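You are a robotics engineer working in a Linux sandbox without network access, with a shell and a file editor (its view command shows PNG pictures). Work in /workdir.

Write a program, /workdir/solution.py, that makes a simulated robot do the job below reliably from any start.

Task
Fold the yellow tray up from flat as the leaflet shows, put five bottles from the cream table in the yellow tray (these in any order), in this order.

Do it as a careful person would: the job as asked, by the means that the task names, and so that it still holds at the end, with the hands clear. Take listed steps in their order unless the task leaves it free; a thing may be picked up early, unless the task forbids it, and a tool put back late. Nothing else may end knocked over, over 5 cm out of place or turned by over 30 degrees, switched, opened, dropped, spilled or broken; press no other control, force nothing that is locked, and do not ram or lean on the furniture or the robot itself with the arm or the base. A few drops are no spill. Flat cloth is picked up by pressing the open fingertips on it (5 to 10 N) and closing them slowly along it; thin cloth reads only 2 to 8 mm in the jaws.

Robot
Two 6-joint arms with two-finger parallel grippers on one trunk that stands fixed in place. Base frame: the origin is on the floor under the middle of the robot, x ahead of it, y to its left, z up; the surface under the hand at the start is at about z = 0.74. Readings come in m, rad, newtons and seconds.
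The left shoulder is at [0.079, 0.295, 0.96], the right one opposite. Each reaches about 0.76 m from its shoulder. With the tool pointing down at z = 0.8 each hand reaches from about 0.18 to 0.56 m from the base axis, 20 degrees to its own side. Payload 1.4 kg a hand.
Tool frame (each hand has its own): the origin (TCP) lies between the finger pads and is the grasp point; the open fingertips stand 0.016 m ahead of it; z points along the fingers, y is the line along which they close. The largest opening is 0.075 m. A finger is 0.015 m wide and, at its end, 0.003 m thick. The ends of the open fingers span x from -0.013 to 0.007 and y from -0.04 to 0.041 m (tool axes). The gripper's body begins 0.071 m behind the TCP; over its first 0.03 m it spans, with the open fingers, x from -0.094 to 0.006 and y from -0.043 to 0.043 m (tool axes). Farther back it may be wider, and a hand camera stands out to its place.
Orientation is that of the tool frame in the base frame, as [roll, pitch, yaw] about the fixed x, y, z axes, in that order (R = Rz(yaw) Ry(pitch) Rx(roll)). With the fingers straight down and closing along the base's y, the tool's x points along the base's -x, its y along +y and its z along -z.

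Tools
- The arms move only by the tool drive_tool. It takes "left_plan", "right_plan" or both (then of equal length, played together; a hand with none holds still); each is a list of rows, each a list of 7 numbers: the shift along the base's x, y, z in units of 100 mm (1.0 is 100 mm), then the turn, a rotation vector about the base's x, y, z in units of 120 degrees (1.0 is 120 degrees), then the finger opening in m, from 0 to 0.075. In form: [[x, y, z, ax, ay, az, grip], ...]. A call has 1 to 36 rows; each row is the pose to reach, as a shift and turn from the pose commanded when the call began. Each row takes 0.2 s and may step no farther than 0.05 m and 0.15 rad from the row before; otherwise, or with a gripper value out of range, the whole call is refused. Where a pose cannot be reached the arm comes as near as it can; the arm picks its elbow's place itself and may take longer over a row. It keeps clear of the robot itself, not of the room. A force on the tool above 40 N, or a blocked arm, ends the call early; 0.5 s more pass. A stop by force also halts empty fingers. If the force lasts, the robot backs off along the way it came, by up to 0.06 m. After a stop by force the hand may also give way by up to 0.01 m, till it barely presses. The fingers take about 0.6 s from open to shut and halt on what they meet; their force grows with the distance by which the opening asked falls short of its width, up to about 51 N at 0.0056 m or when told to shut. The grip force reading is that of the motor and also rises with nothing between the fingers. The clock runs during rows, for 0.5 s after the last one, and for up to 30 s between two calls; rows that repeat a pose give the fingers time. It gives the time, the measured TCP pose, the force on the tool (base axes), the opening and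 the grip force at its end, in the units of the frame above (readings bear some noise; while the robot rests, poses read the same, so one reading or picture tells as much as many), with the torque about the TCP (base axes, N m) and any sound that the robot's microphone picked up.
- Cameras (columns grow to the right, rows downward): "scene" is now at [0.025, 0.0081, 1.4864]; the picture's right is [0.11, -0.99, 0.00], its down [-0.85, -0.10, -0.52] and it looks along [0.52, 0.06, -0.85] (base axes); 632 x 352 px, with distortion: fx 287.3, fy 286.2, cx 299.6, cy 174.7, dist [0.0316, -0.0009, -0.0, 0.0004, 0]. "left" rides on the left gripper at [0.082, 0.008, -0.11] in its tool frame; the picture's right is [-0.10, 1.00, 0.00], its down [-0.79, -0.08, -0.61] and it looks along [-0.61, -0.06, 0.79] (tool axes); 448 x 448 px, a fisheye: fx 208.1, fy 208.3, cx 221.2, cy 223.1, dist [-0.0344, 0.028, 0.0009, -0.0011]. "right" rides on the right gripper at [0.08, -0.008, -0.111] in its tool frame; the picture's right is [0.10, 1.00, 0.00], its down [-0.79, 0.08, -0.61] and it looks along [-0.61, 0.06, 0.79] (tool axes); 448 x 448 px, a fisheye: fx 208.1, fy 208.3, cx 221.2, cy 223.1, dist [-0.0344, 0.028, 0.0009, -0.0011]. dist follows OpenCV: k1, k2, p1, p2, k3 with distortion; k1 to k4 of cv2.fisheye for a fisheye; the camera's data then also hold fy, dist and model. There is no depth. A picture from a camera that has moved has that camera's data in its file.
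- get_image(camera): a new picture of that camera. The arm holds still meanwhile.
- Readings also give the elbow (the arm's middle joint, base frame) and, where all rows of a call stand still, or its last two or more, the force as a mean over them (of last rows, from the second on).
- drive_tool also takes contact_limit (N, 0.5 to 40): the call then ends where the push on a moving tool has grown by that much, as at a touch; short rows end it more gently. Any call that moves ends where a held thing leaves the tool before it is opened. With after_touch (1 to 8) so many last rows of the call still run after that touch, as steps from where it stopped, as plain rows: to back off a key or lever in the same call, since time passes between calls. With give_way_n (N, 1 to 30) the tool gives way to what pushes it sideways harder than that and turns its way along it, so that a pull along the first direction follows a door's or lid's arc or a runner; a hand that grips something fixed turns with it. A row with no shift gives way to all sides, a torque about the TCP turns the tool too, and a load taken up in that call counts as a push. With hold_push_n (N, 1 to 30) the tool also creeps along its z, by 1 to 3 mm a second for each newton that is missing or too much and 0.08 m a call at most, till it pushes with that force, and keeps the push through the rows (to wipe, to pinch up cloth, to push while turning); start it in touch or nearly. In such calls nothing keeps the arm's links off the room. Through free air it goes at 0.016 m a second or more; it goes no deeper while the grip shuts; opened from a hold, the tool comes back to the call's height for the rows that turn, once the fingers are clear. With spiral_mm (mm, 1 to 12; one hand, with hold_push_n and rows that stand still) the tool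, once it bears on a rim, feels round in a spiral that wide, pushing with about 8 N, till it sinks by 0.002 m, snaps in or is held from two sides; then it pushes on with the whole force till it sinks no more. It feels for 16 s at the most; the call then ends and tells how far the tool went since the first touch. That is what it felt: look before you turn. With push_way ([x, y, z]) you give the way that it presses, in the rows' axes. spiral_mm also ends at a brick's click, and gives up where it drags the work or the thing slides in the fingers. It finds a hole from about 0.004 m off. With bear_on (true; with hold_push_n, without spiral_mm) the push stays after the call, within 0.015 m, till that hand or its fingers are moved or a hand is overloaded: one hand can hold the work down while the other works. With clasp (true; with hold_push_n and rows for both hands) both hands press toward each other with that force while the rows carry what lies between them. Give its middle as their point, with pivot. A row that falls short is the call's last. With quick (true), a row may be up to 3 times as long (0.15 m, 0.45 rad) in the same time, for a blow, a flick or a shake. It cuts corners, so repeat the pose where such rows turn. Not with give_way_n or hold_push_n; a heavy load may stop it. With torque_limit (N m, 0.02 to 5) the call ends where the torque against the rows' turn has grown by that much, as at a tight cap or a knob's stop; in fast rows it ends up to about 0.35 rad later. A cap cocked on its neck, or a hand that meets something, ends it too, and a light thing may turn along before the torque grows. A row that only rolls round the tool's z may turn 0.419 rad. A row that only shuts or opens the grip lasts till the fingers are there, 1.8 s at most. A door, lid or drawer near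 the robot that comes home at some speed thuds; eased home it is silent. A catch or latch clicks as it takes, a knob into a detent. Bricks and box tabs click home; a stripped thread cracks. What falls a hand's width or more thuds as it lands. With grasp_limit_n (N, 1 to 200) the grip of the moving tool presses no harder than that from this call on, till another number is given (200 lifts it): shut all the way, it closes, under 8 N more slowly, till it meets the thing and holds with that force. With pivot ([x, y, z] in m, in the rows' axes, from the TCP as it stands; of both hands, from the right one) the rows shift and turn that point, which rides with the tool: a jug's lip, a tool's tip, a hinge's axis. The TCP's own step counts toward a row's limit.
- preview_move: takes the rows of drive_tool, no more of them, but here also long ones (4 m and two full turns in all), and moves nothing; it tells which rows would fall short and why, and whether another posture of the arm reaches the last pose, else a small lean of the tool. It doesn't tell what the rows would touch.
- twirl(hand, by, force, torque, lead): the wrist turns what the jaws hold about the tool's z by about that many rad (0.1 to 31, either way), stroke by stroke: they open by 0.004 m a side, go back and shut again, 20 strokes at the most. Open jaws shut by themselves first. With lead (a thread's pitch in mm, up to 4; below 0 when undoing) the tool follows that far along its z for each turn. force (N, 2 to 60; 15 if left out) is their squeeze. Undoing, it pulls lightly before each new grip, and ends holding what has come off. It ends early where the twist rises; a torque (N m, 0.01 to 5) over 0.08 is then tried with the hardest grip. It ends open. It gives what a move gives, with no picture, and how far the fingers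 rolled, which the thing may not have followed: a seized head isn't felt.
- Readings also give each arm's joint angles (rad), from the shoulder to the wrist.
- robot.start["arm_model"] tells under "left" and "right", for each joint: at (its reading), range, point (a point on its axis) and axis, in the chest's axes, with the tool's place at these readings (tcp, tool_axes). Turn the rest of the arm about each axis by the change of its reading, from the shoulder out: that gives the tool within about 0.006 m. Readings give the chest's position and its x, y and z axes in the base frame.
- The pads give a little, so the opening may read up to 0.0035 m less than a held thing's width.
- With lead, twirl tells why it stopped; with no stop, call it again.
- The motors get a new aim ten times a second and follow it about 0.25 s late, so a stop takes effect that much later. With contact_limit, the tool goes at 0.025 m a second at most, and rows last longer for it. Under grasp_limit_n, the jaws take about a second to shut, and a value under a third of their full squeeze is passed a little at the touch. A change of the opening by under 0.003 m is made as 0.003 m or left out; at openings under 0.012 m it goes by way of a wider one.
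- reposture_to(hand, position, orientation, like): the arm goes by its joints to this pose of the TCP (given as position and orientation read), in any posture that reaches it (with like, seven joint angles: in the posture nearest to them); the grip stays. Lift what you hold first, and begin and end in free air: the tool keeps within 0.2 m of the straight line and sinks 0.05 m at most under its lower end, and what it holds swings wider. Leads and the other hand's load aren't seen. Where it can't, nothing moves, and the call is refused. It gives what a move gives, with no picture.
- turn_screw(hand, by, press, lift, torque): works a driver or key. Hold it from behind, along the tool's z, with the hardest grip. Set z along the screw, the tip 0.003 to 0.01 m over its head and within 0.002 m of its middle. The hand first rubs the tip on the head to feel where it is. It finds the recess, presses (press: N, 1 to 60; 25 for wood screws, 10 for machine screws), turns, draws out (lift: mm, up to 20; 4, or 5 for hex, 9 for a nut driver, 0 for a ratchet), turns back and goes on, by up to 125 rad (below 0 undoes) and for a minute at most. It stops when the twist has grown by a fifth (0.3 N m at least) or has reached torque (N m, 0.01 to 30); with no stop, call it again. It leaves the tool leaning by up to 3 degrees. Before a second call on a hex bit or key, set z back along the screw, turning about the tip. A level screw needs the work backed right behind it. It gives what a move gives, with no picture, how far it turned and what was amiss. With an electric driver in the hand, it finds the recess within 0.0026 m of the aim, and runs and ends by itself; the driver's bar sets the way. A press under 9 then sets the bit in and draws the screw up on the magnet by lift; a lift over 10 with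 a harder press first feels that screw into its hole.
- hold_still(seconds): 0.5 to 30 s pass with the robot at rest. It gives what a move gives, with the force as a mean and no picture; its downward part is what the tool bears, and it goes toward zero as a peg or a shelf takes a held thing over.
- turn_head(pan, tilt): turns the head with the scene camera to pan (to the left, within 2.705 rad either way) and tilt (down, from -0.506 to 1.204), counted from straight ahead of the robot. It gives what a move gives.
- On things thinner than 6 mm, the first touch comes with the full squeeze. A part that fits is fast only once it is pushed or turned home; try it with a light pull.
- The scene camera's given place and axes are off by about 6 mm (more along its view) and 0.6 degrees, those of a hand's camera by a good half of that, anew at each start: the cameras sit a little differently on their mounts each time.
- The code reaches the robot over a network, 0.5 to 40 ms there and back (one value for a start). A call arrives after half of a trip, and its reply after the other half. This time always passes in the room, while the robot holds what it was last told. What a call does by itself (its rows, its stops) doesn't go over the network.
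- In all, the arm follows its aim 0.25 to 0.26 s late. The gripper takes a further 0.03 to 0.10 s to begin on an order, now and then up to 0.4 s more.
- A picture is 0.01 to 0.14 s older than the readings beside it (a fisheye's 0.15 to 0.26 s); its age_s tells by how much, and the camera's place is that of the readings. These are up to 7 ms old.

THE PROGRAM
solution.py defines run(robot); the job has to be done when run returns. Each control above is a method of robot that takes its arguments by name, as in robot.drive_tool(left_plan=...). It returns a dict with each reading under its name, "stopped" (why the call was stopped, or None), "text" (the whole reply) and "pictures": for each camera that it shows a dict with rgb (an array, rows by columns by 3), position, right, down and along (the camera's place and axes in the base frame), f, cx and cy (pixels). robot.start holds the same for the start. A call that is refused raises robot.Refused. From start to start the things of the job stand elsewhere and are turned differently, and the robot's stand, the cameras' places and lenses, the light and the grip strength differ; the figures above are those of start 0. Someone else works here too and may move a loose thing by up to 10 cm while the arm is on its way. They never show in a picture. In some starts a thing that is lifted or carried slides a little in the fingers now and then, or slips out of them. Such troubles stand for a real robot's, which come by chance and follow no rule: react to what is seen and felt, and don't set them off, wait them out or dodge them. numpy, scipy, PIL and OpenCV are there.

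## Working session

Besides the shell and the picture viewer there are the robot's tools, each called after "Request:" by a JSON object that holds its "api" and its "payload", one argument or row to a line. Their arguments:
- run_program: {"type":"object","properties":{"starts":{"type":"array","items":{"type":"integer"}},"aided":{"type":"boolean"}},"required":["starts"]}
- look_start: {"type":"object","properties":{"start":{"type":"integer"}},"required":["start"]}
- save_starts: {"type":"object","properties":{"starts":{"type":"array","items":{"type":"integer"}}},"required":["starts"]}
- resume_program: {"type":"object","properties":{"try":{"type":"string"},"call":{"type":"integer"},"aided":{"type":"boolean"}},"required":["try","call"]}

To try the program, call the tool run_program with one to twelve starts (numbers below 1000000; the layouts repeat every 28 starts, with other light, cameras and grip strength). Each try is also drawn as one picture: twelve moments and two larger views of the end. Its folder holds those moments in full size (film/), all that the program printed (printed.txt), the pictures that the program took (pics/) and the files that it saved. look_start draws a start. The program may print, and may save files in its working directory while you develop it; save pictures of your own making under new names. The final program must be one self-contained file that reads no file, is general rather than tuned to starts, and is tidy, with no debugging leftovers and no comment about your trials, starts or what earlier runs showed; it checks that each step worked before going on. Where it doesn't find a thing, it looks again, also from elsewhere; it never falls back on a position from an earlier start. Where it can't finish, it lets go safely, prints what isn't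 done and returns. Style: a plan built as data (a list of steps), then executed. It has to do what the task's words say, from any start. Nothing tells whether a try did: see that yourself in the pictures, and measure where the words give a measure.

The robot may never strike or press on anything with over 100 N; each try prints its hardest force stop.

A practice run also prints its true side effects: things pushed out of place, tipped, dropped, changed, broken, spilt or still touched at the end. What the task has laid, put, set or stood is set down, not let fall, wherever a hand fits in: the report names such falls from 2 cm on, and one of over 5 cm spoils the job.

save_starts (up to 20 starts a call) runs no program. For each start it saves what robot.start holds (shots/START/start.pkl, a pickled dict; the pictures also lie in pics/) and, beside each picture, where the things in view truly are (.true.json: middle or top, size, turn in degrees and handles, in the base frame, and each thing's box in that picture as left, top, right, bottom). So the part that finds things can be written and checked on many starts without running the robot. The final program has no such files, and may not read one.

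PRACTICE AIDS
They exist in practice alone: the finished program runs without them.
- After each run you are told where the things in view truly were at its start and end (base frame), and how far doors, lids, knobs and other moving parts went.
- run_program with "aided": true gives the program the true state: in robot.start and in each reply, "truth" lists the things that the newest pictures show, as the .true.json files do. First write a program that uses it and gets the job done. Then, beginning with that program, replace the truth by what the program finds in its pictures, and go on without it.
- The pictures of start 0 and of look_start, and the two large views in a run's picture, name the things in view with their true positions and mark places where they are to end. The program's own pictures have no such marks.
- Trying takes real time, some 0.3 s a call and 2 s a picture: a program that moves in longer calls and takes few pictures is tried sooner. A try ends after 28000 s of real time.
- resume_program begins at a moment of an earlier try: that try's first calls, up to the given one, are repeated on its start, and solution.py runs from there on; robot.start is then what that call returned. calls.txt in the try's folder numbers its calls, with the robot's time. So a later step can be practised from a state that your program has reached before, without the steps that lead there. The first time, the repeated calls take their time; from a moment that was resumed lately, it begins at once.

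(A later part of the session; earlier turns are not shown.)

```bash
cd /workdir && cat src/g_room.py src/i_job.py
```

```text
# ---------------------------------------------------------------- the bottles

RADIUS, HEIGHT = .019, .076
# Marks on and round a bottle: height, sideways offset, radius, and the three hues there as against the table's.
STRIPES = ((.006, -.36, .06, -.3), (.016, -.18, -.08, -.17), (.025, -.09, -.4, -.33), (.035, .72, .06, -.28),
           (.042, .5, .54, -.15), (.052, .09, .66, 0))
MARKS = A([(h, w, RADIUS, *hues) for h, *hues in STRIPES for w in (-.014, 0, .014)]
          + [(HEIGHT, w, 0, -.06, -.14, .1) for w in (-.008, 0, .008)]
          + [(h, w, 0, 0, 0, 0) for h in (.005, .028, .048) for w in (-.024, .024)]
          + [(-.007, w, RADIUS, 0, 0, 0) for w in (-.008, .008)])


class Bottle:
    def __init__(self, foot, axis=UP):
        self.foot, self.axis = A(foot, float), A(axis, float)

    @property
    def middle(self):
        return self.foot + self.axis * HEIGHT / 2

    @property
    def standing(self):
        return self.axis[2] > .5

    def seen_from(self, tray):
        return Bottle(tray.local(self.foot), self.axis @ tray.T)

    def distance(self, points):
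        along = (points - self.foot) @ self.axis
        out = np.linalg.norm(points - self.foot - along[..., None] * self.axis, axis=-1)
        return np.hypot(np.maximum(out - RADIUS, 0), np.maximum(np.maximum(along - HEIGHT, -along), 0))


def likeness(cameras, tray, feet, axes):
    """How well the pictures correlate with a bottle at each of these places; near and clear views count most."""
    total, weights = 0, .02
    for camera in cameras:
        side = unit(np.cross(axes, camera.p - feet))
        height, offset, radius = MARKS.T[:3, :, None]
        points = (feet[:, None] + axes[:, None] * height + side[:, None] * offset
                  + np.cross(side, axes)[:, None] * np.sqrt(np.maximum(radius ** 2 - offset ** 2, 0)))
        pixels, line = camera.project(points), feet + axes * .025 - camera.p
        distance = np.linalg.norm(line, axis=1)
        covered = cast(tray.frames(), camera.p, unit(line)) < distance - RADIUS
        shown = (1 - sample(camera.hidden, pixels, 1, 0))[..., None] + 1e-9
        seen, model = (shown * (hues - (shown * hues).sum(1, keepdims=True) / shown.sum(1, keepdims=True))
                       for hues in (np.stack([sample(hue, pixels) for hue in camera.hues], -1), MARKS[:, 3:]))
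        weight = shown.mean((1, 2)) ** 4 * ~covered * np.minimum(.3 / distance, 2) ** 3
        total = total + weight * (seen * model).sum((1, 2)) / np.sqrt(((seen ** 2).sum((1, 2)) + .1) * ((model ** 2).sum((1, 2)) + .1))
        weights = weights + weight
    return total / weights


def refine(bottle, cameras, tray, spans=(.012, .003)):
    """Move a bottle to where it fits the pictures best, and tell how well."""
    for span in spans:
        shifts = A(list(itertools.product(*[np.linspace(-span, span, 9)] * 2, [0] if bottle.standing else span * A([-900, -450, 0, 450, 900]))))
        axes = Rotation.from_rotvec(np.radians(shifts[:, 2:]) * UP).apply(bottle.axis)
        middles = bottle.middle + shifts * [1, 1, 0]
        scores = likeness(cameras, tray, middles - axes * HEIGHT / 2, axes)
        weight = np.maximum(scores - scores.max() + .04, 0)
        bottle.axis = unit(weight @ axes)
        bottle.foot = weight @ middles / weight.sum() - bottle.axis * HEIGHT / 2
    return scores.max()


# ---------------------------------------------------------------- the room

FINGERS = 2 * len(FINGER)
BACK = np.r_[np.tile(.016 - FINGER[:, 2], 2), np.full(len(RADII) - FINGERS, .1)]    # how far behind the fingertips
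BULK = RADII + np.interp(BACK, [0, .03, .1], [0, .002, .008])


class Room:
    """The table's edges, the leaflet and the bottles, as the cameras show them."""

    def __init__(self, tray):
        """Until it is surveyed, the room is taken to be as tight as the blank allows."""
        x, y, self.z = tray.centre
        self.near, self.left, self.right, self.bottles = x - .1, max(y + .34, .39), y - .34, []
        self.leaflet = np.eye(2), A([x + .14, y - .3, 0]), A([x + .4, y + .3, self.z + .28])

    def gaps(self, spheres, radii=BULK):
        """From each sphere to the robot's stand, the wall, the counter and the leaflet."""
        axes, low, high = self.leaflet
        turned = np.concatenate([spheres[..., :2] @ axes, spheres[..., 2:]], -1)
        return np.min([box_distance(spheres, [-1, -1, 0], [.158, 1, .865]), self.left - spheres[..., 1],
                       box_distance(spheres, [self.near + .02, -2, 0], [2, self.right - .03, self.z + .13]),
                       box_distance(turned, low, high)], 0) - radii

    def find_edges(self, cameras, tray):
        grid = Map(tray.centre[:2] - [.35, .6], tray.centre[:2] + [.2, .6], self.z, .004)
        lights, (x, y, _) = [], tray.centre
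        for camera in cameras:
            pixels = camera.project(grid.points)
            useless = (sample(camera.arms, pixels, 1, 0) > 0) | (grown(sample(camera.card, pixels) > .5, 2) > 0)
            lights.append(np.where(useless, np.nan, np.log(sample(camera.light, pixels) + 10)))
        self.near = self.edge(lights[0][::-1, abs(grid.y - y) < .3], grid.x[::-1], x - .08)
        band = (grid.x > self.near + .01) & (grid.x < self.near + .25)
        self.left = self.edge(lights[1][band].T, grid.y, y + .25)
        self.right = self.edge(lights[0][band].T[::-1], grid.y[::-1], y - .25)

    @staticmethod
    def edge(light, places, begin):
        """The first place from begin on where most of a band of the table turns dark."""
        drop = np.ma.masked_invalid(light[:-4] - light[4:])
        drop = np.ma.median(drop, axis=1).filled(0) * (drop.count(axis=1) >= 5)
        for i in range(np.argmin(abs(places - begin)), len(drop) - 4):
            if drop[i] > .12:
                return places[i + 2 + np.argmax(drop[i:i + 4])]
        raise Trouble('an edge of the table was not found')

    def find_leaflet(self, camera, tray):
        """The leaflet's foot is the strongest straight line a little short of its yellow drawings."""
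        grid = Map([tray.centre[0] + .1, self.right], [tray.centre[0] + .55, self.left + .1], self.z, .004)
        drawn = (sample(camera.card, camera.project(grid.points)) > .3) & (grown(grid.draw(tray.outlines()), 4) == 0)
        for bottle in self.bottles:
            drawn &= bottle.distance(camera.p + (grid.points - camera.p) * (1 - .05 / (camera.p[2] - self.z))) > .02
        points = grid.points[cv2.morphologyEx(drawn.astype(np.uint8), cv2.MORPH_OPEN, np.ones((3, 3), np.uint8)) > 0]
        if len(points) < 200:
            raise Trouble('the leaflet was not found')
        lines = []
        for yaw in range(-36, 37, 2):
            axes = about(UP, yaw)
            local = points @ axes
            front = np.percentile(local[:, 0], 1)
            strip = Map([front - .1, -.13], [front - .004, .13], self.z, .003)
            places = (strip.points + Y * local[local[:, 0] < front + .1, 1].mean()) @ axes.T
            pixels = camera.project(places)
            light = np.log(sample(camera.light, pixels) + 10)
            profile = np.stack([light, 3 * sample(camera.yellow, pixels) / np.exp(light)])
            usable = (grown(sample(camera.card, pixels) > .2, 2) + sample(camera.hidden, pixels, 1, 0) == 0) & (tray.distances(places).min(-1) > .012)
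            step = abs(np.median((profile[:, 2:] - profile[:, :-2]) * (usable[2:] & usable[:-2]), axis=2)).sum(0)
            lines.append((step.max(), strip.x[1 + np.argmax(step)], axes))
        _, front, axes = max(lines, key=lambda line: line[0])
        eye, local = camera.p @ axes, points @ axes
        upright = eye + (local - eye) * ((front + .03 - eye[0]) / (local[:, 0] - eye[0]))[:, None]
        low, high = np.percentile(upright[:, 1], [1, 99])
        self.leaflet = axes[:2, :2], A([front - .008, low - .025, 0]), A([front + .15, high + .04, self.z + .28])

    def find_bottles(self, cameras, tray):
        """Look for bottles, standing or lying, wherever something red shows."""
        grid = Map([self.near, self.right], [self.near + .6, self.left], self.z, .005)
        reds = [sample(camera.hues[0], camera.project(grid.points + .032 * UP), np.nan) for camera in cameras]
        places = grid.points[grown(np.any([red > np.nanmedian(red) + .35 for red in reds], 0), 4) > 0]
        poses = [(places, UP)] + [(places[::3] + UP * RADIUS - axis * HEIGHT / 2, axis)
                                  for axis in (swing(X, heading, Y) for heading in range(0, 360, 20))]
        feet, axes = np.concatenate([p for p, _ in poses]), np.concatenate([np.broadcast_to(a, p.shape) for p, a in poses])
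        scores = likeness(cameras, tray, feet, axes) - .15 * (axes[:, 2] < .5) if len(feet) else np.zeros(0)
        self.bottles = []
        while len(scores) and scores.max() > .4:
            bottle = Bottle(feet[np.argmax(scores)], axes[np.argmax(scores)])
            refine(bottle, cameras, tray, (.005,))
            self.bottles.append(bottle)
            scores[np.min([bottle.distance(feet + axes * h) for h in (.015, .03, .06)], 0) < .014] = 0

# ---------------------------------------------------------------- looking and getting about

TABLE = .74
HOME = {side: Way([.29, y, 1.01], aimed(0, 25), OPEN) for side, y in zip(SIDES, (.26, -.26))}


class Hands:
    """What is known of the tray and the room, and moves made with that knowledge."""

    def __init__(self, robot):
        self.rig = Rig(robot)
        self.arms = self.rig.arms
        self.rng = np.random.default_rng(1)
        self.tray, self.room, self.surveyed = Tray([.45, .1, TABLE], 0), None, False
        self.unsure = set()         # creases that were bent since they were last seen
        self.loaded = []            # the bottles in the tray, in its frame

    def bottles(self):
        return self.room.bottles + [Bottle(self.tray.at(bottle.foot)) for bottle in self.loaded]

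    def free(self, side, spheres):
        """The least gap between an arm, in each of some postures, and everything else."""
        gaps = [self.room.gaps(spheres), spheres[..., 2] - TABLE - BULK - (0 if self.surveyed else HEIGHT),
                self.tray.distances(spheres).min(-1) - BULK]
        gaps += [bottle.distance(spheres) - BULK for bottle in self.bottles()]
        return np.minimum(np.min(gaps, (0, -1)), apart(spheres, self.arms[OTHER[side]].spheres()) - .02)

    def travel(self, side, way):
        """Take a hand through free air to a waypoint in the base frame, round whatever is in the way."""
        arm = self.arms[side]
        chain = arm.chain
        if not arm.in_step:
            self.rig.get_in_step(side)
        end, room = chain.ik(way.tcp - arm.error, way.R)
        if room < -.05:
            raise Trouble(f'the {side} hand cannot reach that far')

        def raised(q, shift):
            p, R = chain.fk(q)[:2]
            return np.clip(chain.ik(p + shift, R)[0], chain.range[:, 0] + .06, chain.range[:, 1] - .06)

        def route(vias):
            knots = A([arm.goal, *vias, end])
            along = np.r_[0, np.cumsum(np.linalg.norm(np.diff(knots, axis=0) * [1.3, 1.3, 1.3, 1, 1, .7], axis=1) + 1e-6)]
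            count = math.ceil(along[-1] / .07) + 2
            share = np.arange(1, count + 1) / count
            eased = (share - .1 * np.sin(2 * np.pi * share)) * along[-1]
            path = np.stack([np.interp(eased, along, joint) for joint in knots.T], 1)
            grips = arm.grip + (way.grip - arm.grip) * np.clip(2 * share - .5, 0, 1)
            gaps = self.free(side, chain.spheres(np.r_[[arm.goal], path], np.r_[arm.grip, grips]))
            wanted = np.minimum(.02, np.minimum(gaps[0] + .03 * eased, gaps[-1] + .03 * (along[-1] - eased)))
            return (gaps[1:] - wanted).min() - .001 * along[-1], path, grips

        middle, home = (arm.goal + end) / 2, chain.ik(HOME[side].tcp, HOME[side].R)[0]
        plans = [[]] + [[raised(arm.goal, UP * a), raised(middle, UP * b), raised(end, UP * c)] for a, b, c in (
            (0, .05, 0), (.04, .08, .04), (.08, .12, .08), (.13, .16, .13))] + [[raised(arm.goal, UP * .06), home, raised(end, UP * .06)]]
        plans += [[raised(q, self.rng.normal(0, .04, 3) + UP * .07) for q in (arm.goal, middle, end)] for _ in range(40)]
        routes = []
        for vias in plans:
            routes.append(route(vias))
            if routes[-1][0] > -.005:
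                break
        _, path, grips = max(routes, key=lambda r: r[0])
        if max(r[0] for r in routes) < -.02:
            raise Trouble(f'no free way for the {side} hand')
        self.rig.drive(side, path, grips, np.zeros((len(path), 6)), np.zeros((len(path), 3)))

    def go_home(self, sides=SIDES):
        for side in sides:
            arm = self.arms[side]
            if np.linalg.norm(arm.aim().p - HOME[side].p) > .02 or arm.grip < OPEN:
                self.travel(side, HOME[side])

    def go(self, side, ways, step=.012, **options):
        """Follow waypoints given in the tray frame."""
        self.unsure.update(*(way.shape for way in ways))
        self.rig.move(side, [way.but(-self.arms[side].error) for way in self.tray.place(ways)], step, **options)
        for way in ways:
            self.tray.angles.update(way.shape)

    def push(self, side, ways, limit):
        """Follow waypoints one by one against a load, each time adding the force that was felt at the last."""
        load = NO_FORCE
        for way in ways:
            self.go(side, [way.but(force=load)], .006)
            load = self.arms[side].felt(way.tool) @ self.tray.T
            if np.linalg.norm(load) > limit:
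                raise Trouble(f'the {side} hand met too much resistance')

    def where(self, side, tool=TIP):
        return self.tray.local(self.arms[side].point(tool) + self.arms[side].error)

    def picture(self, name):
        """A picture for seeing the tray in, with the bottles masked."""
        camera = self.rig.picture(name)
        for bottle in self.bottles():
            camera.hide(bottle.foot + np.outer([.015, .035, .058], bottle.axis), np.full(3, .023))
        return camera

    def fit(self, cameras, hinges=()):
        """Fit the tray and some of its creases to the pictures, and tell whether they agree."""
        tray, hinges = self.tray.folded({}), [hinge for hinge in HINGES if hinge in hinges]
        if hinges:
            track(tray, cameras)
        for hinge in hinges:
            guess(tray, cameras, hinge)
        expected, agreed = track(tray, cameras, hinges).sum(0)
        if agreed < max(20, expected / 2):
            return False
        self.tray = tray
        self.unsure -= set(hinges)
        return True

    def look(self, side, hinges=(), tool=TIP):
        """Learn from a hand's camera where the hand truly is beside the tray, and how some creases stand."""
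        arm, camera = self.arms[side], self.picture(side)
        if not self.fit([camera], hinges):
            raise Trouble(f'the {side} camera does not show the tray as expected')
        place, axes = arm.mounted()
        arm.error = camera.p + camera.R @ axes.T @ (tool - place) - arm.point(tool)

    def land(self, side, way):
        """Bring a fingertip down onto the table by sight."""
        arm, height = self.arms[side], 1
        self.go(side, [way.but(UP * .008)], .02)
        for _ in range(6):
            self.look(side, tool=way.tool)
            miss, last, height = way.p - self.where(side, way.tool), height, arm.point(way.tool)[2]
            if miss[2] > -.0003 or (miss[2] > -.002 and last - height < .0007):
                return
            astray = np.hypot(*miss[:2]) > .003 and miss[2] < -.004
            miss[2] = miss[2] + .004 if astray else max(miss[2] - .001, -.005)
            self.rig.move(side, [arm.aim(way.tool).but(self.tray.T @ miss, rows=2)], .004)

    def viewpoints(self, side, count):
        """Unlike postures from which a hand's camera sees much of the blank."""
        arm, rng, n = self.arms[side], self.rng, 1500
        tips = self.tray.centre + rng.uniform([-.25, -.25, .095], [.04, .25, .13], (n, 3))
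        bearing = np.degrees(np.arctan2(*(tips - arm.chain.points[0]).T[1::-1]))
        R = A([aimed(b + rng.uniform(-50, 50), rng.uniform(0, 35), rng.uniform(-90, 90)) for b in bearing])
        q, room = arm.chain.ik(tips - R @ TIP, R)
        q, R, tips = (column[room > .15] for column in (q, R, tips))
        place, axes = arm.mounted()
        corners = np.concatenate(self.tray.outlines())
        rays = unit((corners - (tips + R @ (place - TIP))[:, None]) @ R @ axes)
        seen = ((rays[..., 2] > .62) & (rays[..., 1] < .05)).sum(1) * (self.free(side, arm.chain.spheres(q, OPEN)) > .012)
        q, chosen = q[seen >= min(.6 * seen.max(), np.sort(seen)[-30:][0]) + 1e-9], [arm.goal]
        for _ in range(count):
            chosen.append(q[np.argmax(np.linalg.norm((q[:, None] - chosen) * [2, 2, 2, 1, 1, .6], axis=2).min(1))])
        p, R = arm.chain.fk(sorted(chosen[1:], key=lambda q: q[5]))[:2]
        return [Way(tcp + axes @ TIP, axes, OPEN) for tcp, axes in zip(p, R)]

    def calibrate(self):
        blank, views = self.tray, {}
        for side, arm in self.arms.items():
            self.rig.picture(side)
            for way in self.viewpoints(side, 7):
                self.travel(side, way)
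                camera, seen = self.rig.picture(side), self.tray.folded({})
                (expected, agreed), = track(seen, [camera], radii=(30, 22, 16, 12, 8, 6, 4, 3, 3, 3))
                if agreed > max(40, .7 * expected):
                    views.setdefault(arm, []).append((camera, seen))
                    self.tray = calibrate(views, blank)
            if len(views.get(arm, ())) < 4:
                raise Trouble(f'the {side} camera did not make out the blank')
            self.travel(side, HOME[side])
        for arm in views:
            arm.doubt = A([.003] * 3 + [.012] * 3)


    def margins(self, choice, tray, others=(), shortlist=200, firm=()):
        """For each setting, the least room to the arm's limits, the room, the other arm's spheres and the firm bottles.

        Other bottles can be moved, so they only make a setting less welcome."""
        chain = self.arms[choice.side].chain
        q, room = chain.ik(tray.at(choice.p), tray.T @ choice.R)
        bound = np.minimum(room.min(1) / 10, choice.own)
        listed = np.argsort(choice.costs - np.minimum(bound, ENOUGH))[:shortlist]
        spheres = chain.spheres(q[listed], choice.grip[listed])
        gaps = [self.room.gaps(spheres).min(-1)] + [apart(spheres, other) + .005 for other in others]
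        gaps += [(bottle.distance(spheres) - BULK).min(-1) for bottle in firm]
        gaps += [np.maximum((bottle.distance(spheres) - BULK).min(-1), .006) for bottle in self.room.bottles if not firm]
        margins = np.full(len(bound), -1.)
        margins[listed] = np.minimum(bound[listed], np.min(gaps, (0, 2)))
        return np.minimum(margins, ENOUGH)

    def best(self, choice, tray, margins):
        index, chain = np.argmax(margins - choice.costs), self.arms[choice.side].chain
        q = chain.ik(tray.at(choice.p[index]), tray.T @ choice.R[index])[0]
        return Work(choice, index, margins[index], margins[index] - choice.costs[index], chain.spheres(q, choice.grip[index]))

    def choose(self, choice, others=(), **options):
        return self.best(choice, self.tray, self.margins(choice, self.tray, others, **options))

    def leeway(self, tray):
        """How far the tray keeps from the room, and its floor from the table's edges."""
        outlines = tray.outlines()
        corners = np.concatenate([(outline + np.roll(outline, k, 0)) / 2 for outline in outlines for k in (0, 1)])
        return min(self.room.gaps(corners, .004).min(), outlines[0][:, 0].min() - self.room.near - .005)

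    def placing(self, tray, hold, choices):
        """Where a hand with this hold should slide the tray for the work ahead: merit, stations on the way, hold, works."""
        room, start, best = self.room, self.leeway(tray), (-1, [tray], None, [])
        places = [Tray([x, y, TABLE], yaw, tray.angles) for x in np.arange(max(room.near + .08, .34), .58, .02)
                  for y in np.arange(room.right + .2, min(room.left - .2, .3), .035) for yaw in range(-42, 43, 12)]
        efforts = [.01 * np.linalg.norm(place.centre - tray.centre) + 2e-5 * abs(place.yaw - tray.yaw) + .001 for place in places]
        holding = self.margins(hold, tray)
        for cost, place in sorted([(0, tray), *zip(efforts, places)], key=lambda pair: pair[0]):
            margin, works = min(holding.max(), self.leeway(place) + .002), []
            for choice in choices:
                if margin - cost <= best[0]:
                    break
                works.append(self.best(choice, place, self.margins(choice, place, shortlist=6)))
                margin, cost = min(margin, works[-1].margin), cost + works[-1].margin - works[-1].merit
            if margin - cost > best[0]:
                stations = [Tray(tray.centre + (place.centre - tray.centre) * f, tray.yaw + (place.yaw - tray.yaw) * f, tray.angles)
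                            for f in np.linspace(0, 1, 6)]
                margins = np.min([holding, *(self.margins(hold, station) for station in stations[1::2])], 0)
                grip = self.best(hold, tray, np.minimum(margins, margin))
                if grip.merit - cost > best[0] and min(map(self.leeway, stations)) >= min(start, 0) - .002:
                    best = grip.merit - cost, stations, grip, works
        return best
```

```bash
cd /workdir && cat src/h_moves.py
```

```text
# ---------------------------------------------------------------- the hands' moves, in the tray frame
# Each script takes the creases' present angles and some settings, and gives its waypoints by phase.

def posed(tilt, lean, roll=0):
    """Tool axes: fingers down, tilted away from the robot, then leaning to the left."""
    return about(X, lean) @ aimed(0, tilt, roll)


def fingertip(R, toward, grip, corner=False):
    """The end of the pad of the finger that lies toward a direction, or that end's lower corner."""
    x = (.0073 if R[2, 0] < 0 else -.006) if corner else 0
    return A([x, math.copysign(grip / 2, R[:, 1] @ toward), TIP[2]])


def hinged(way, s, angle, **changes):
    """A waypoint given on a flat long wall, carried along as that wall is folded."""
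    Q, hinge = about(-s * Y, angle), A([s * HALF_WIDTH, 0, CARD / 2])
    return way.but(p=hinge + Q @ (way.p - hinge), R=Q @ way.R, shape={**way.shape, ('wall', s): angle}, **changes)


def let_off(way, grip, back=.06, **changes):
    """Stop pressing, open, and draw back along the fingers."""
    way = way.but(force=NO_FORCE, rows=2)
    return [way, way.but(grip=grip, rows=3), way.but(-way.R[:, 2] * back, grip=grip, **changes)]


def springback(angle):
    """Where a crease comes to rest after it was held at an angle for a while."""
    return .62 * (angle - 10)


def pin(shape, v, u, tilt, lean):
    """Hold the blank down with the closed fingertips."""
    R = posed(tilt, lean)
    spot = Way([v, u, CARD], R, 0, tool=fingertip(R, -UP, .0028, corner=True))
    return dict(near=[spot.but(UP * .05)], press=[spot.but(UP * .012), spot.but(rows=3), spot.but(force=-15 * UP, rows=3)])


def flick(shape, s, e, tilt, push=3):
    """Press a fingertip against the end of a flat ear and take it up by friction, so that it stays off the table."""
    out, R, ear = e * Y, posed(tilt, -8 * e), ('ear', s, e)
    root = A([s * .087, e * EAR_ROOT, 0])
    edge = Way(root + out * EAR, R, OPEN, -out * push, fingertip(R, out, OPEN, corner=True))
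    arc = [edge.but(p=root + swing(out, angle) * EAR, force=-swing(out, angle) * push, shape={ear: angle})
           for angle in (.4, .8, 1.2, 1.6, 2.2, 3, 5, 9, 15, 22, 30, 38, 46)]
    beside, top = edge.but(out * .006, force=NO_FORCE), arc[-1].but(force=NO_FORCE, shape={ear: 20})
    return dict(near=[beside.but(UP * .05)], land=[beside],
                lift=[edge.but(force=edge.force - UP, rows=4), edge.but(rows=3), *arc,
                      top.but((UP + out) * .005, rows=2), top.but(UP * .01 + out * .035)])


def stroke(shape, s, e, tilt, top):
    """Scoop up a raised ear, pinch it, and swing its wall up by it."""
    ear, out, steep, grip = ('ear', s, e), e * Y, 68, .05
    wall, first, root = shape['wall', s], min(shape[ear], steep), A([s * .092, e * EAR_ROOT, CARD / 2])
    height = hinged(Way(root + swing(out, first) * EAR, DOWN, 0), s, wall).p[2]
    begin = A([first, np.clip(height - .01, .004, .012), min(tilt, 10 + .33 * tilt)])

    def scoop(f):
        angle, depth, tilted = begin * (1 - f) + A([steep, .03, tilt]) * f
        R = posed(tilted - s * wall, e * (steep - 90))
        return Way(root + swing(out, angle) * EAR - swing(out, steep) * depth + swing(out, steep - 90) * CARD / 2,
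                   R, grip, tool=fingertip(R, out, grip), shape={ear: angle})

    under, held = scoop(0), Way(root + swing(out, steep) * (EAR - .03), scoop(1).R, 0, shape={ear: steep})
    rest = hinged(held, s, max(springback(top), wall))
    return dict(near=[hinged(under.but(out * .014 + UP * .02), s, wall)],
                scoop=[hinged(way, s, wall) for way in [under.but(out * .008), *map(scoop, np.linspace(0, 1, 5))]],
                pinch=[hinged(held, s, wall, rows=5), hinged(held, s, wall, rows=3)],
                swing=[hinged(held, s, angle, force=-3 * UP) for angle in np.linspace(wall, top, 6)[1:]],
                leave=[hinged(held, s, (top + springback(top)) / 2), rest,
                       *let_off(rest, .04, shape={**rest.shape, ear: springback(steep)})])


def clamp(shape, s, u, lean, roll, height=0., down=12):
    """Set one fingertip at the foot of a creased wall and close the other on it, which stands it upright."""
    R = posed(0, lean, roll)

    def inner(v, z, grip, force=0, **changes):
        return Way([s * v, u, CARD + z], R, grip, -UP * force, fingertip(R, -s * X, grip, corner=True), **changes)

    upright = {('wall', s): 90}
    return dict(near=[inner(.048, .075, OPEN)],
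                straddle=[inner(.048, height + .008, OPEN), inner(.064, height + .003, .068, rows=2), inner(.064, height, .068, down, rows=3)],
                pinch=[inner(.066, height, 0, down, rows=14, shape=upright), inner(.066, height, 0, down, rows=3, shape=upright)])


def overfold(shape, s, e, lean, top, depth=.014):
    """Clamp a wall and its raised ear together and bend them far inward, so that the wall then stands by itself."""
    phases = clamp(shape, s, e * .112, lean, 90 * e, .01, 3)
    flat = {('ear', s, e): 0}
    held = Way([s * (HALF_WIDTH + depth), e * .112, CARD / 2], about(s * Y, 90) @ posed(0, lean, 90 * e), 0, -4 * UP, shape=flat)
    return dict(phases, swing=[hinged(held, s, angle) for angle in np.linspace(90, top, 6)],
                leave=[*(hinged(held, s, angle) for angle in np.linspace(top, 86, 4)[1:]), *let_off(hinged(held, s, 86), .03)])


def fold_ear(shape, s, e, lean, roll):
    """Sweep an ear round with the back of one finger, then pinch it against its wall."""
    R, inward, ear, z, radius = posed(0, -e * lean, roll), -s * X, ('ear', s, e), .03, .044
    root = A([s * (HALF_WIDTH + .035 / math.tan(math.radians(shape['wall', s]))), e * EAR_ROOT, z])
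    outline = A([(x, np.sign(R[:, 1] @ inward) * y, -back) for back in (0, .017)
                 for x in (.0073, -.006 - .93 * back) for y in (0, .0014 + .25 * back)]) @ R.T

    def behind(angle, gap=0, after=None):
        grip, ahead = np.interp(angle, [0, 60], [.03, OPEN]), swing(e * Y, angle + 90, inward)
        return Way(root + swing(e * Y, angle, inward) * radius - ahead * ((outline @ ahead).max() + CARD / 2 + gap),
                   R, grip, tool=fingertip(R, inward, grip), shape={ear: angle if after is None else after})

    first = min(shape[ear], 100)
    start = behind(first, .012)
    pinch = Way([s * (HALF_WIDTH - .0025), e * (EAR_ROOT - radius + .004), z], R, .012, rows=5, shape={ear: 170})
    return dict(near=[start.but(UP * .055)],
                sweep=[start, *map(behind, np.linspace(first, 140, 12))], pinch=[pinch, pinch.but(rows=3)],
                leave=[behind(120).but(rows=4), behind(98).but(UP * .01), behind(98, after=91).but(UP * .06)])


def raise_flap(shape, e, tilt):
    """Slip a finger under an end flap while the other hand lifts the tray, and bend the flap up."""
    out, R, steep, outer = e * Y, posed(tilt, -30 * e), 60, ('outer', e)
    root = A([-.03, e * HALF_LENGTH, CARD / 2])

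    def under(angle, depth, inward=0., lift=0.):
        return Way(root + swing(out, angle) * FLAP + swing(out, angle - 90) * CARD / 2 - swing(out, max(steep, angle)) * depth,
                   R, OPEN, swing(out, angle + 90) * lift - out * inward, fingertip(R, out, OPEN, corner=True), 2, {outer: angle})

    low = under(11.5, .014)
    return dict(near=[low.but(out * .025 + UP * .05, shape={})], wait=[low.but(out * .025, shape={})],
                slip=[low.but(rows=3), under(11.5, .014, 2.5).but(rows=4), under(15, .014, 2.5, 1), under(22, .014, 2.5, 1)],
                bend=[under(25, .015, 2, 2), under(35, .018, 1, 2), under(45, .02, .5, 2),
                      *(under(angle, .022, 0, 2) for angle in (55, 65, 75, 85, 90))],
                leave=[under(75, .022, 0, 1.3), under(60, .022, 0, .6), under(45, .022),
                       under(42, .01).but(out * .015), under(50, -.02).but(out * .02, shape={outer: 42})])


def roll_end(shape, e, tilt):
    """Push a raised flap upright with the back of one finger and wrap it over the ears, the other finger outside."""
    out, ridge = e * Y, A([0, e * EAR_ROOT, .051])
    first, top, inner = (shape[name, e] for name in ('outer', 'top', 'inner'))

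    def finger(p, lean, grip, bends):
        R = posed(tilt, -e * lean)
        return Way(p, R, grip, tool=fingertip(R, -out, grip), rows=2, shape={(name, e): bend for name, bend in zip(('outer', 'top', 'inner'), bends)})

    def upright(angle):
        lean, heading = np.interp(angle, [45, 90], [30, 15]), angle + top + inner
        edge = A([0, e * HALF_LENGTH, CARD / 2]) + swing(out, angle) * OUTER + swing(out, angle + top) * TOP + swing(out, heading) * INNER
        return finger(edge + swing(out, heading - 90) * CARD - swing(out, max(104 - lean, heading)) * .016,
                      lean, np.interp(angle, [45, 90], [.01, .055]), (angle, top, inner))

    def over(angle):
        p = ridge + swing(UP, angle, -out) * .035 + swing(out, angle) * .0052
        return finger(p, np.interp(angle, [0, 90], [15, 0]), min(.06, .1145 + np.interp(angle, [120, 135, 152], [.018, .012, 0]) - p @ out),
                      (90, min(.8 * angle, 98), angle - min(.8 * angle, 98)))

    start = upright(first)
    return dict(near=[start.but(out * .02 + UP * .03)], behind=[start.but(out * .012)],
                push=[*map(upright, np.linspace(first, 90, 5)), *map(over, np.linspace(min(top + inner, 100) + 10, 152, 14))])


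def latch(shape, e, tilt):
    """Squeeze a rolled end together low down, draw the inner wall down into its slots, and press on the ridge."""
    R, rolled = posed(tilt, 0), {('outer', e): 90, ('top', e): 85, ('inner', e): 95}
    low = Way([0, e * .109, .015], R, 0, rows=3, shape=rolled)
    ridge = Way([0, e * .1098, .0515], R, 0, tool=fingertip(R, -UP, 0, corner=True), rows=2, shape=rolled)
    return dict(near=[low.but(UP * .06 - e * Y * .012, grip=.06)], straddle=[low.but(-e * Y * .012, grip=.06)],
                squeeze=[low.but(rows=5), low], ease=[low.but(UP * .008, grip=.013), low.but(UP * .008, grip=.013)],
                nip=[low.but(UP * .008, rows=6)],
                drag=[low.but(UP * .005, force=-3 * UP), low.but(force=-6 * UP), low.but(force=-6 * UP)],
                leave=let_off(low, .03), above=[ridge.but(UP * .012, rows=4)],
                press=[ridge, ridge.but(force=-15 * UP, rows=5), ridge, ridge.but(UP * .05)])


def carry(shape, bottle, goal, azimuth, tilt, heading):
    """Take a bottle between the jaws, lift it, and stand it at the goal (its foot's place, and the lift needed to get there)."""
    tool, height, foot, rise = A([-.004, 0, 0]), .046 if bottle.standing else .04, A(goal[:3]), goal[3]
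    grasp = Way(bottle.foot + bottle.axis * height + UP * (0 if bottle.standing else .003), aimed(azimuth, tilt), .068, tool=tool)
    righted = np.eye(3) if bottle.standing else about(np.cross(bottle.axis, UP), 90)
    down = Way(foot + UP * height, about(UP, heading - azimuth) @ righted @ grasp.R, .02, tool=tool)
    up, over = grasp.but(p=[*grasp.p[:2], height + rise], grip=.02), down.but(UP * rise)
    between = [up.but(p=up.p + (over.p - up.p) * f, R=turn(rotvec(over.R @ up.R.T) * f) @ up.R) for f in (.25, .5, .75)]
    return dict(near=[grasp.but(p=[*grasp.p[:2], .115])], down=[grasp.but(UP * .03), grasp],
                shut=[grasp.but(grip=.02, rows=7)], carry=[up, *between, over],
                lower=[down.but(UP * .012), down.but(rows=3), down.but(force=-2 * UP, rows=2)],
                leave=[down.but(rows=2), down.but(grip=.052, rows=3), down.but(UP * .035, grip=.052), down.but(UP * .08, grip=.052)])


# ---------------------------------------------------------------- choosing among ways to do a move

ENOUGH = .008           # more room than this is no gain


def about_at(ideal, values, price):
    """Values for a setting, each with a cost in metres of room that it would be worth giving up to avoid it."""
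    return {value: abs(value - ideal) * price for value in values}


class Choice:
    """A script for one hand with all combinations of its settings; those given as dicts list values and their costs."""

    def __init__(self, side, script, shape, avoid=(), **settings):
        self.side, self.script = side, script
        tables = [values.items() if isinstance(values, dict) else [(values, 0)] for values in settings.values()]
        combinations = list(itertools.product(*tables))
        self.settings = [dict(zip(settings, (value for value, _ in row))) for row in combinations]
        self.costs = A([sum(cost for _, cost in row) for row in combinations])
        ways = [sum(script(shape, **setting).values(), []) for setting in self.settings]
        self.p, self.R, self.grip = (A([[getattr(way, name) for way in row] for row in ways]) for name in ('tcp', 'R', 'grip'))
        hand, groups = hand_spheres(self.p, self.R, self.grip), {}
        gaps = (hand[..., 2] - BULK[:HAND])[..., BACK[:HAND] > .02].min(-1)
        for i, k in np.ndindex(gaps.shape):
            groups.setdefault(tuple(ways[i][k].shape.items()), []).append((i, k))
        first = 0 if avoid else FINGERS
        counted = (np.arange(first, HAND) >= FINGERS)[:, None] | A([name in avoid for name in NAMES])
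        for bends, members in groups.items():
            members = tuple(zip(*members))
            distances = Tray(np.zeros(3), 0, {**shape, **dict(bends)}).distances(hand[members][:, first:])
            gaps[members] = np.minimum(gaps[members], (distances - BULK[first:HAND, None])[:, counted].min(-1))
        self.own = gaps.min(1)


class Work:
    """A chosen way to do a move: its margin to everything fixed, its merit, and the spheres that the arm sweeps."""

    def __init__(self, choice, index, margin, merit, spheres):
        self.side, self.script, self.setting = choice.side, choice.script, choice.settings[index]
        self.margin, self.merit, self.spheres = margin, merit, spheres

    def phases(self, tray, **changes):
        return self.script(tray.angles, **{**self.setting, **changes})


HAND_AT = {1: 'left', -1: 'right'}
UPRIGHT = {('wall', -1): 89, ('wall', 1): 82}


def ways_to_pin(shape, s, e):
    return Choice(HAND_AT[-e], pin, shape, [name for name in HINGES if name[0] in ('wall', 'ear')],
                  v=about_at(s * .04, s * A([0, .02, .04]), .02), u=about_at(-e * .05, -e * A([0, .05, .095, .14]), .005),
                  tilt=about_at(10, (0, 10, 25, 40), 4e-5), lean=about_at(e * 10, e * A([0, 10, 25]), 2e-5))


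def ways_to_flick(shape, s, e):
    return Choice(HAND_AT[e], flick, shape, s=s, e=e, tilt=about_at(8, (-12, -5, 0, 8, 15, 22, 30), 1e-4))


def ways_to_stroke(shape, s, e):
    tops = [top for top in range(30, 91, 5) if top > shape['wall', s] + 25]
    return Choice(HAND_AT[e], stroke, shape, s=s, e=e, top=about_at(90, tops, 1e-4),
                  tilt=about_at(10, range(-30, 16, 5) if s > 0 else range(-15, 56, 5), 1e-5))


def ways_to_clamp(shape, e):
    """The hand at end e holds the near wall."""
    return Choice(HAND_AT[e], clamp, shape, s=-1, u=e * .068, lean=about_at(-e * 20, -e * A([10, 20, 30, 40]), 1e-4),
                  roll={-90 * e: 0, 90 * e: .002})


def ways_to_overfold(shape, e):
    return Choice(HAND_AT[e], overfold, shape, s=1, e=e, lean=about_at(0, range(-30, 21, 10), 1e-4), top=about_at(146, (140, 143, 146), 7e-4))


def ways_to_fold_ear(shape, s, e):
    return Choice(HAND_AT[e], fold_ear, shape, s=s, e=e, lean=about_at(15, (5, 15, 25), 1e-4), roll={90 * s * e: 0, -90 * s * e: .001})


def ways_at_flap(script, shape, e):
    return Choice(HAND_AT[e], script, shape, e=e, tilt=about_at(10, (0, 10, 20, 30), 1e-4))


def work_ahead(shape, stage):
    """The moves of a stage ('wall', or an end), each with the shape that the tray will have by then."""
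    if stage == 'wall':
        shape = {**shape, ('wall', -1): 89}
        return [ways_to_overfold({**shape, ('wall', 1): 42}, 1), ways_to_flick(shape, 1, 1),
                ways_to_stroke({**shape, ('wall', 1): 24, ('ear', 1, 1): 36}, 1, 1)]
    shape = {**shape, **UPRIGHT}
    eared = {**shape, ('ear', 1, stage): 90, ('ear', -1, stage): 90}
    return [ways_to_fold_ear(shape, 1, stage), ways_to_fold_ear(shape, -1, stage), ways_at_flap(raise_flap, eared, stage),
            ways_at_flap(roll_end, {**eared, ('outer', stage): 42}, stage)]
```

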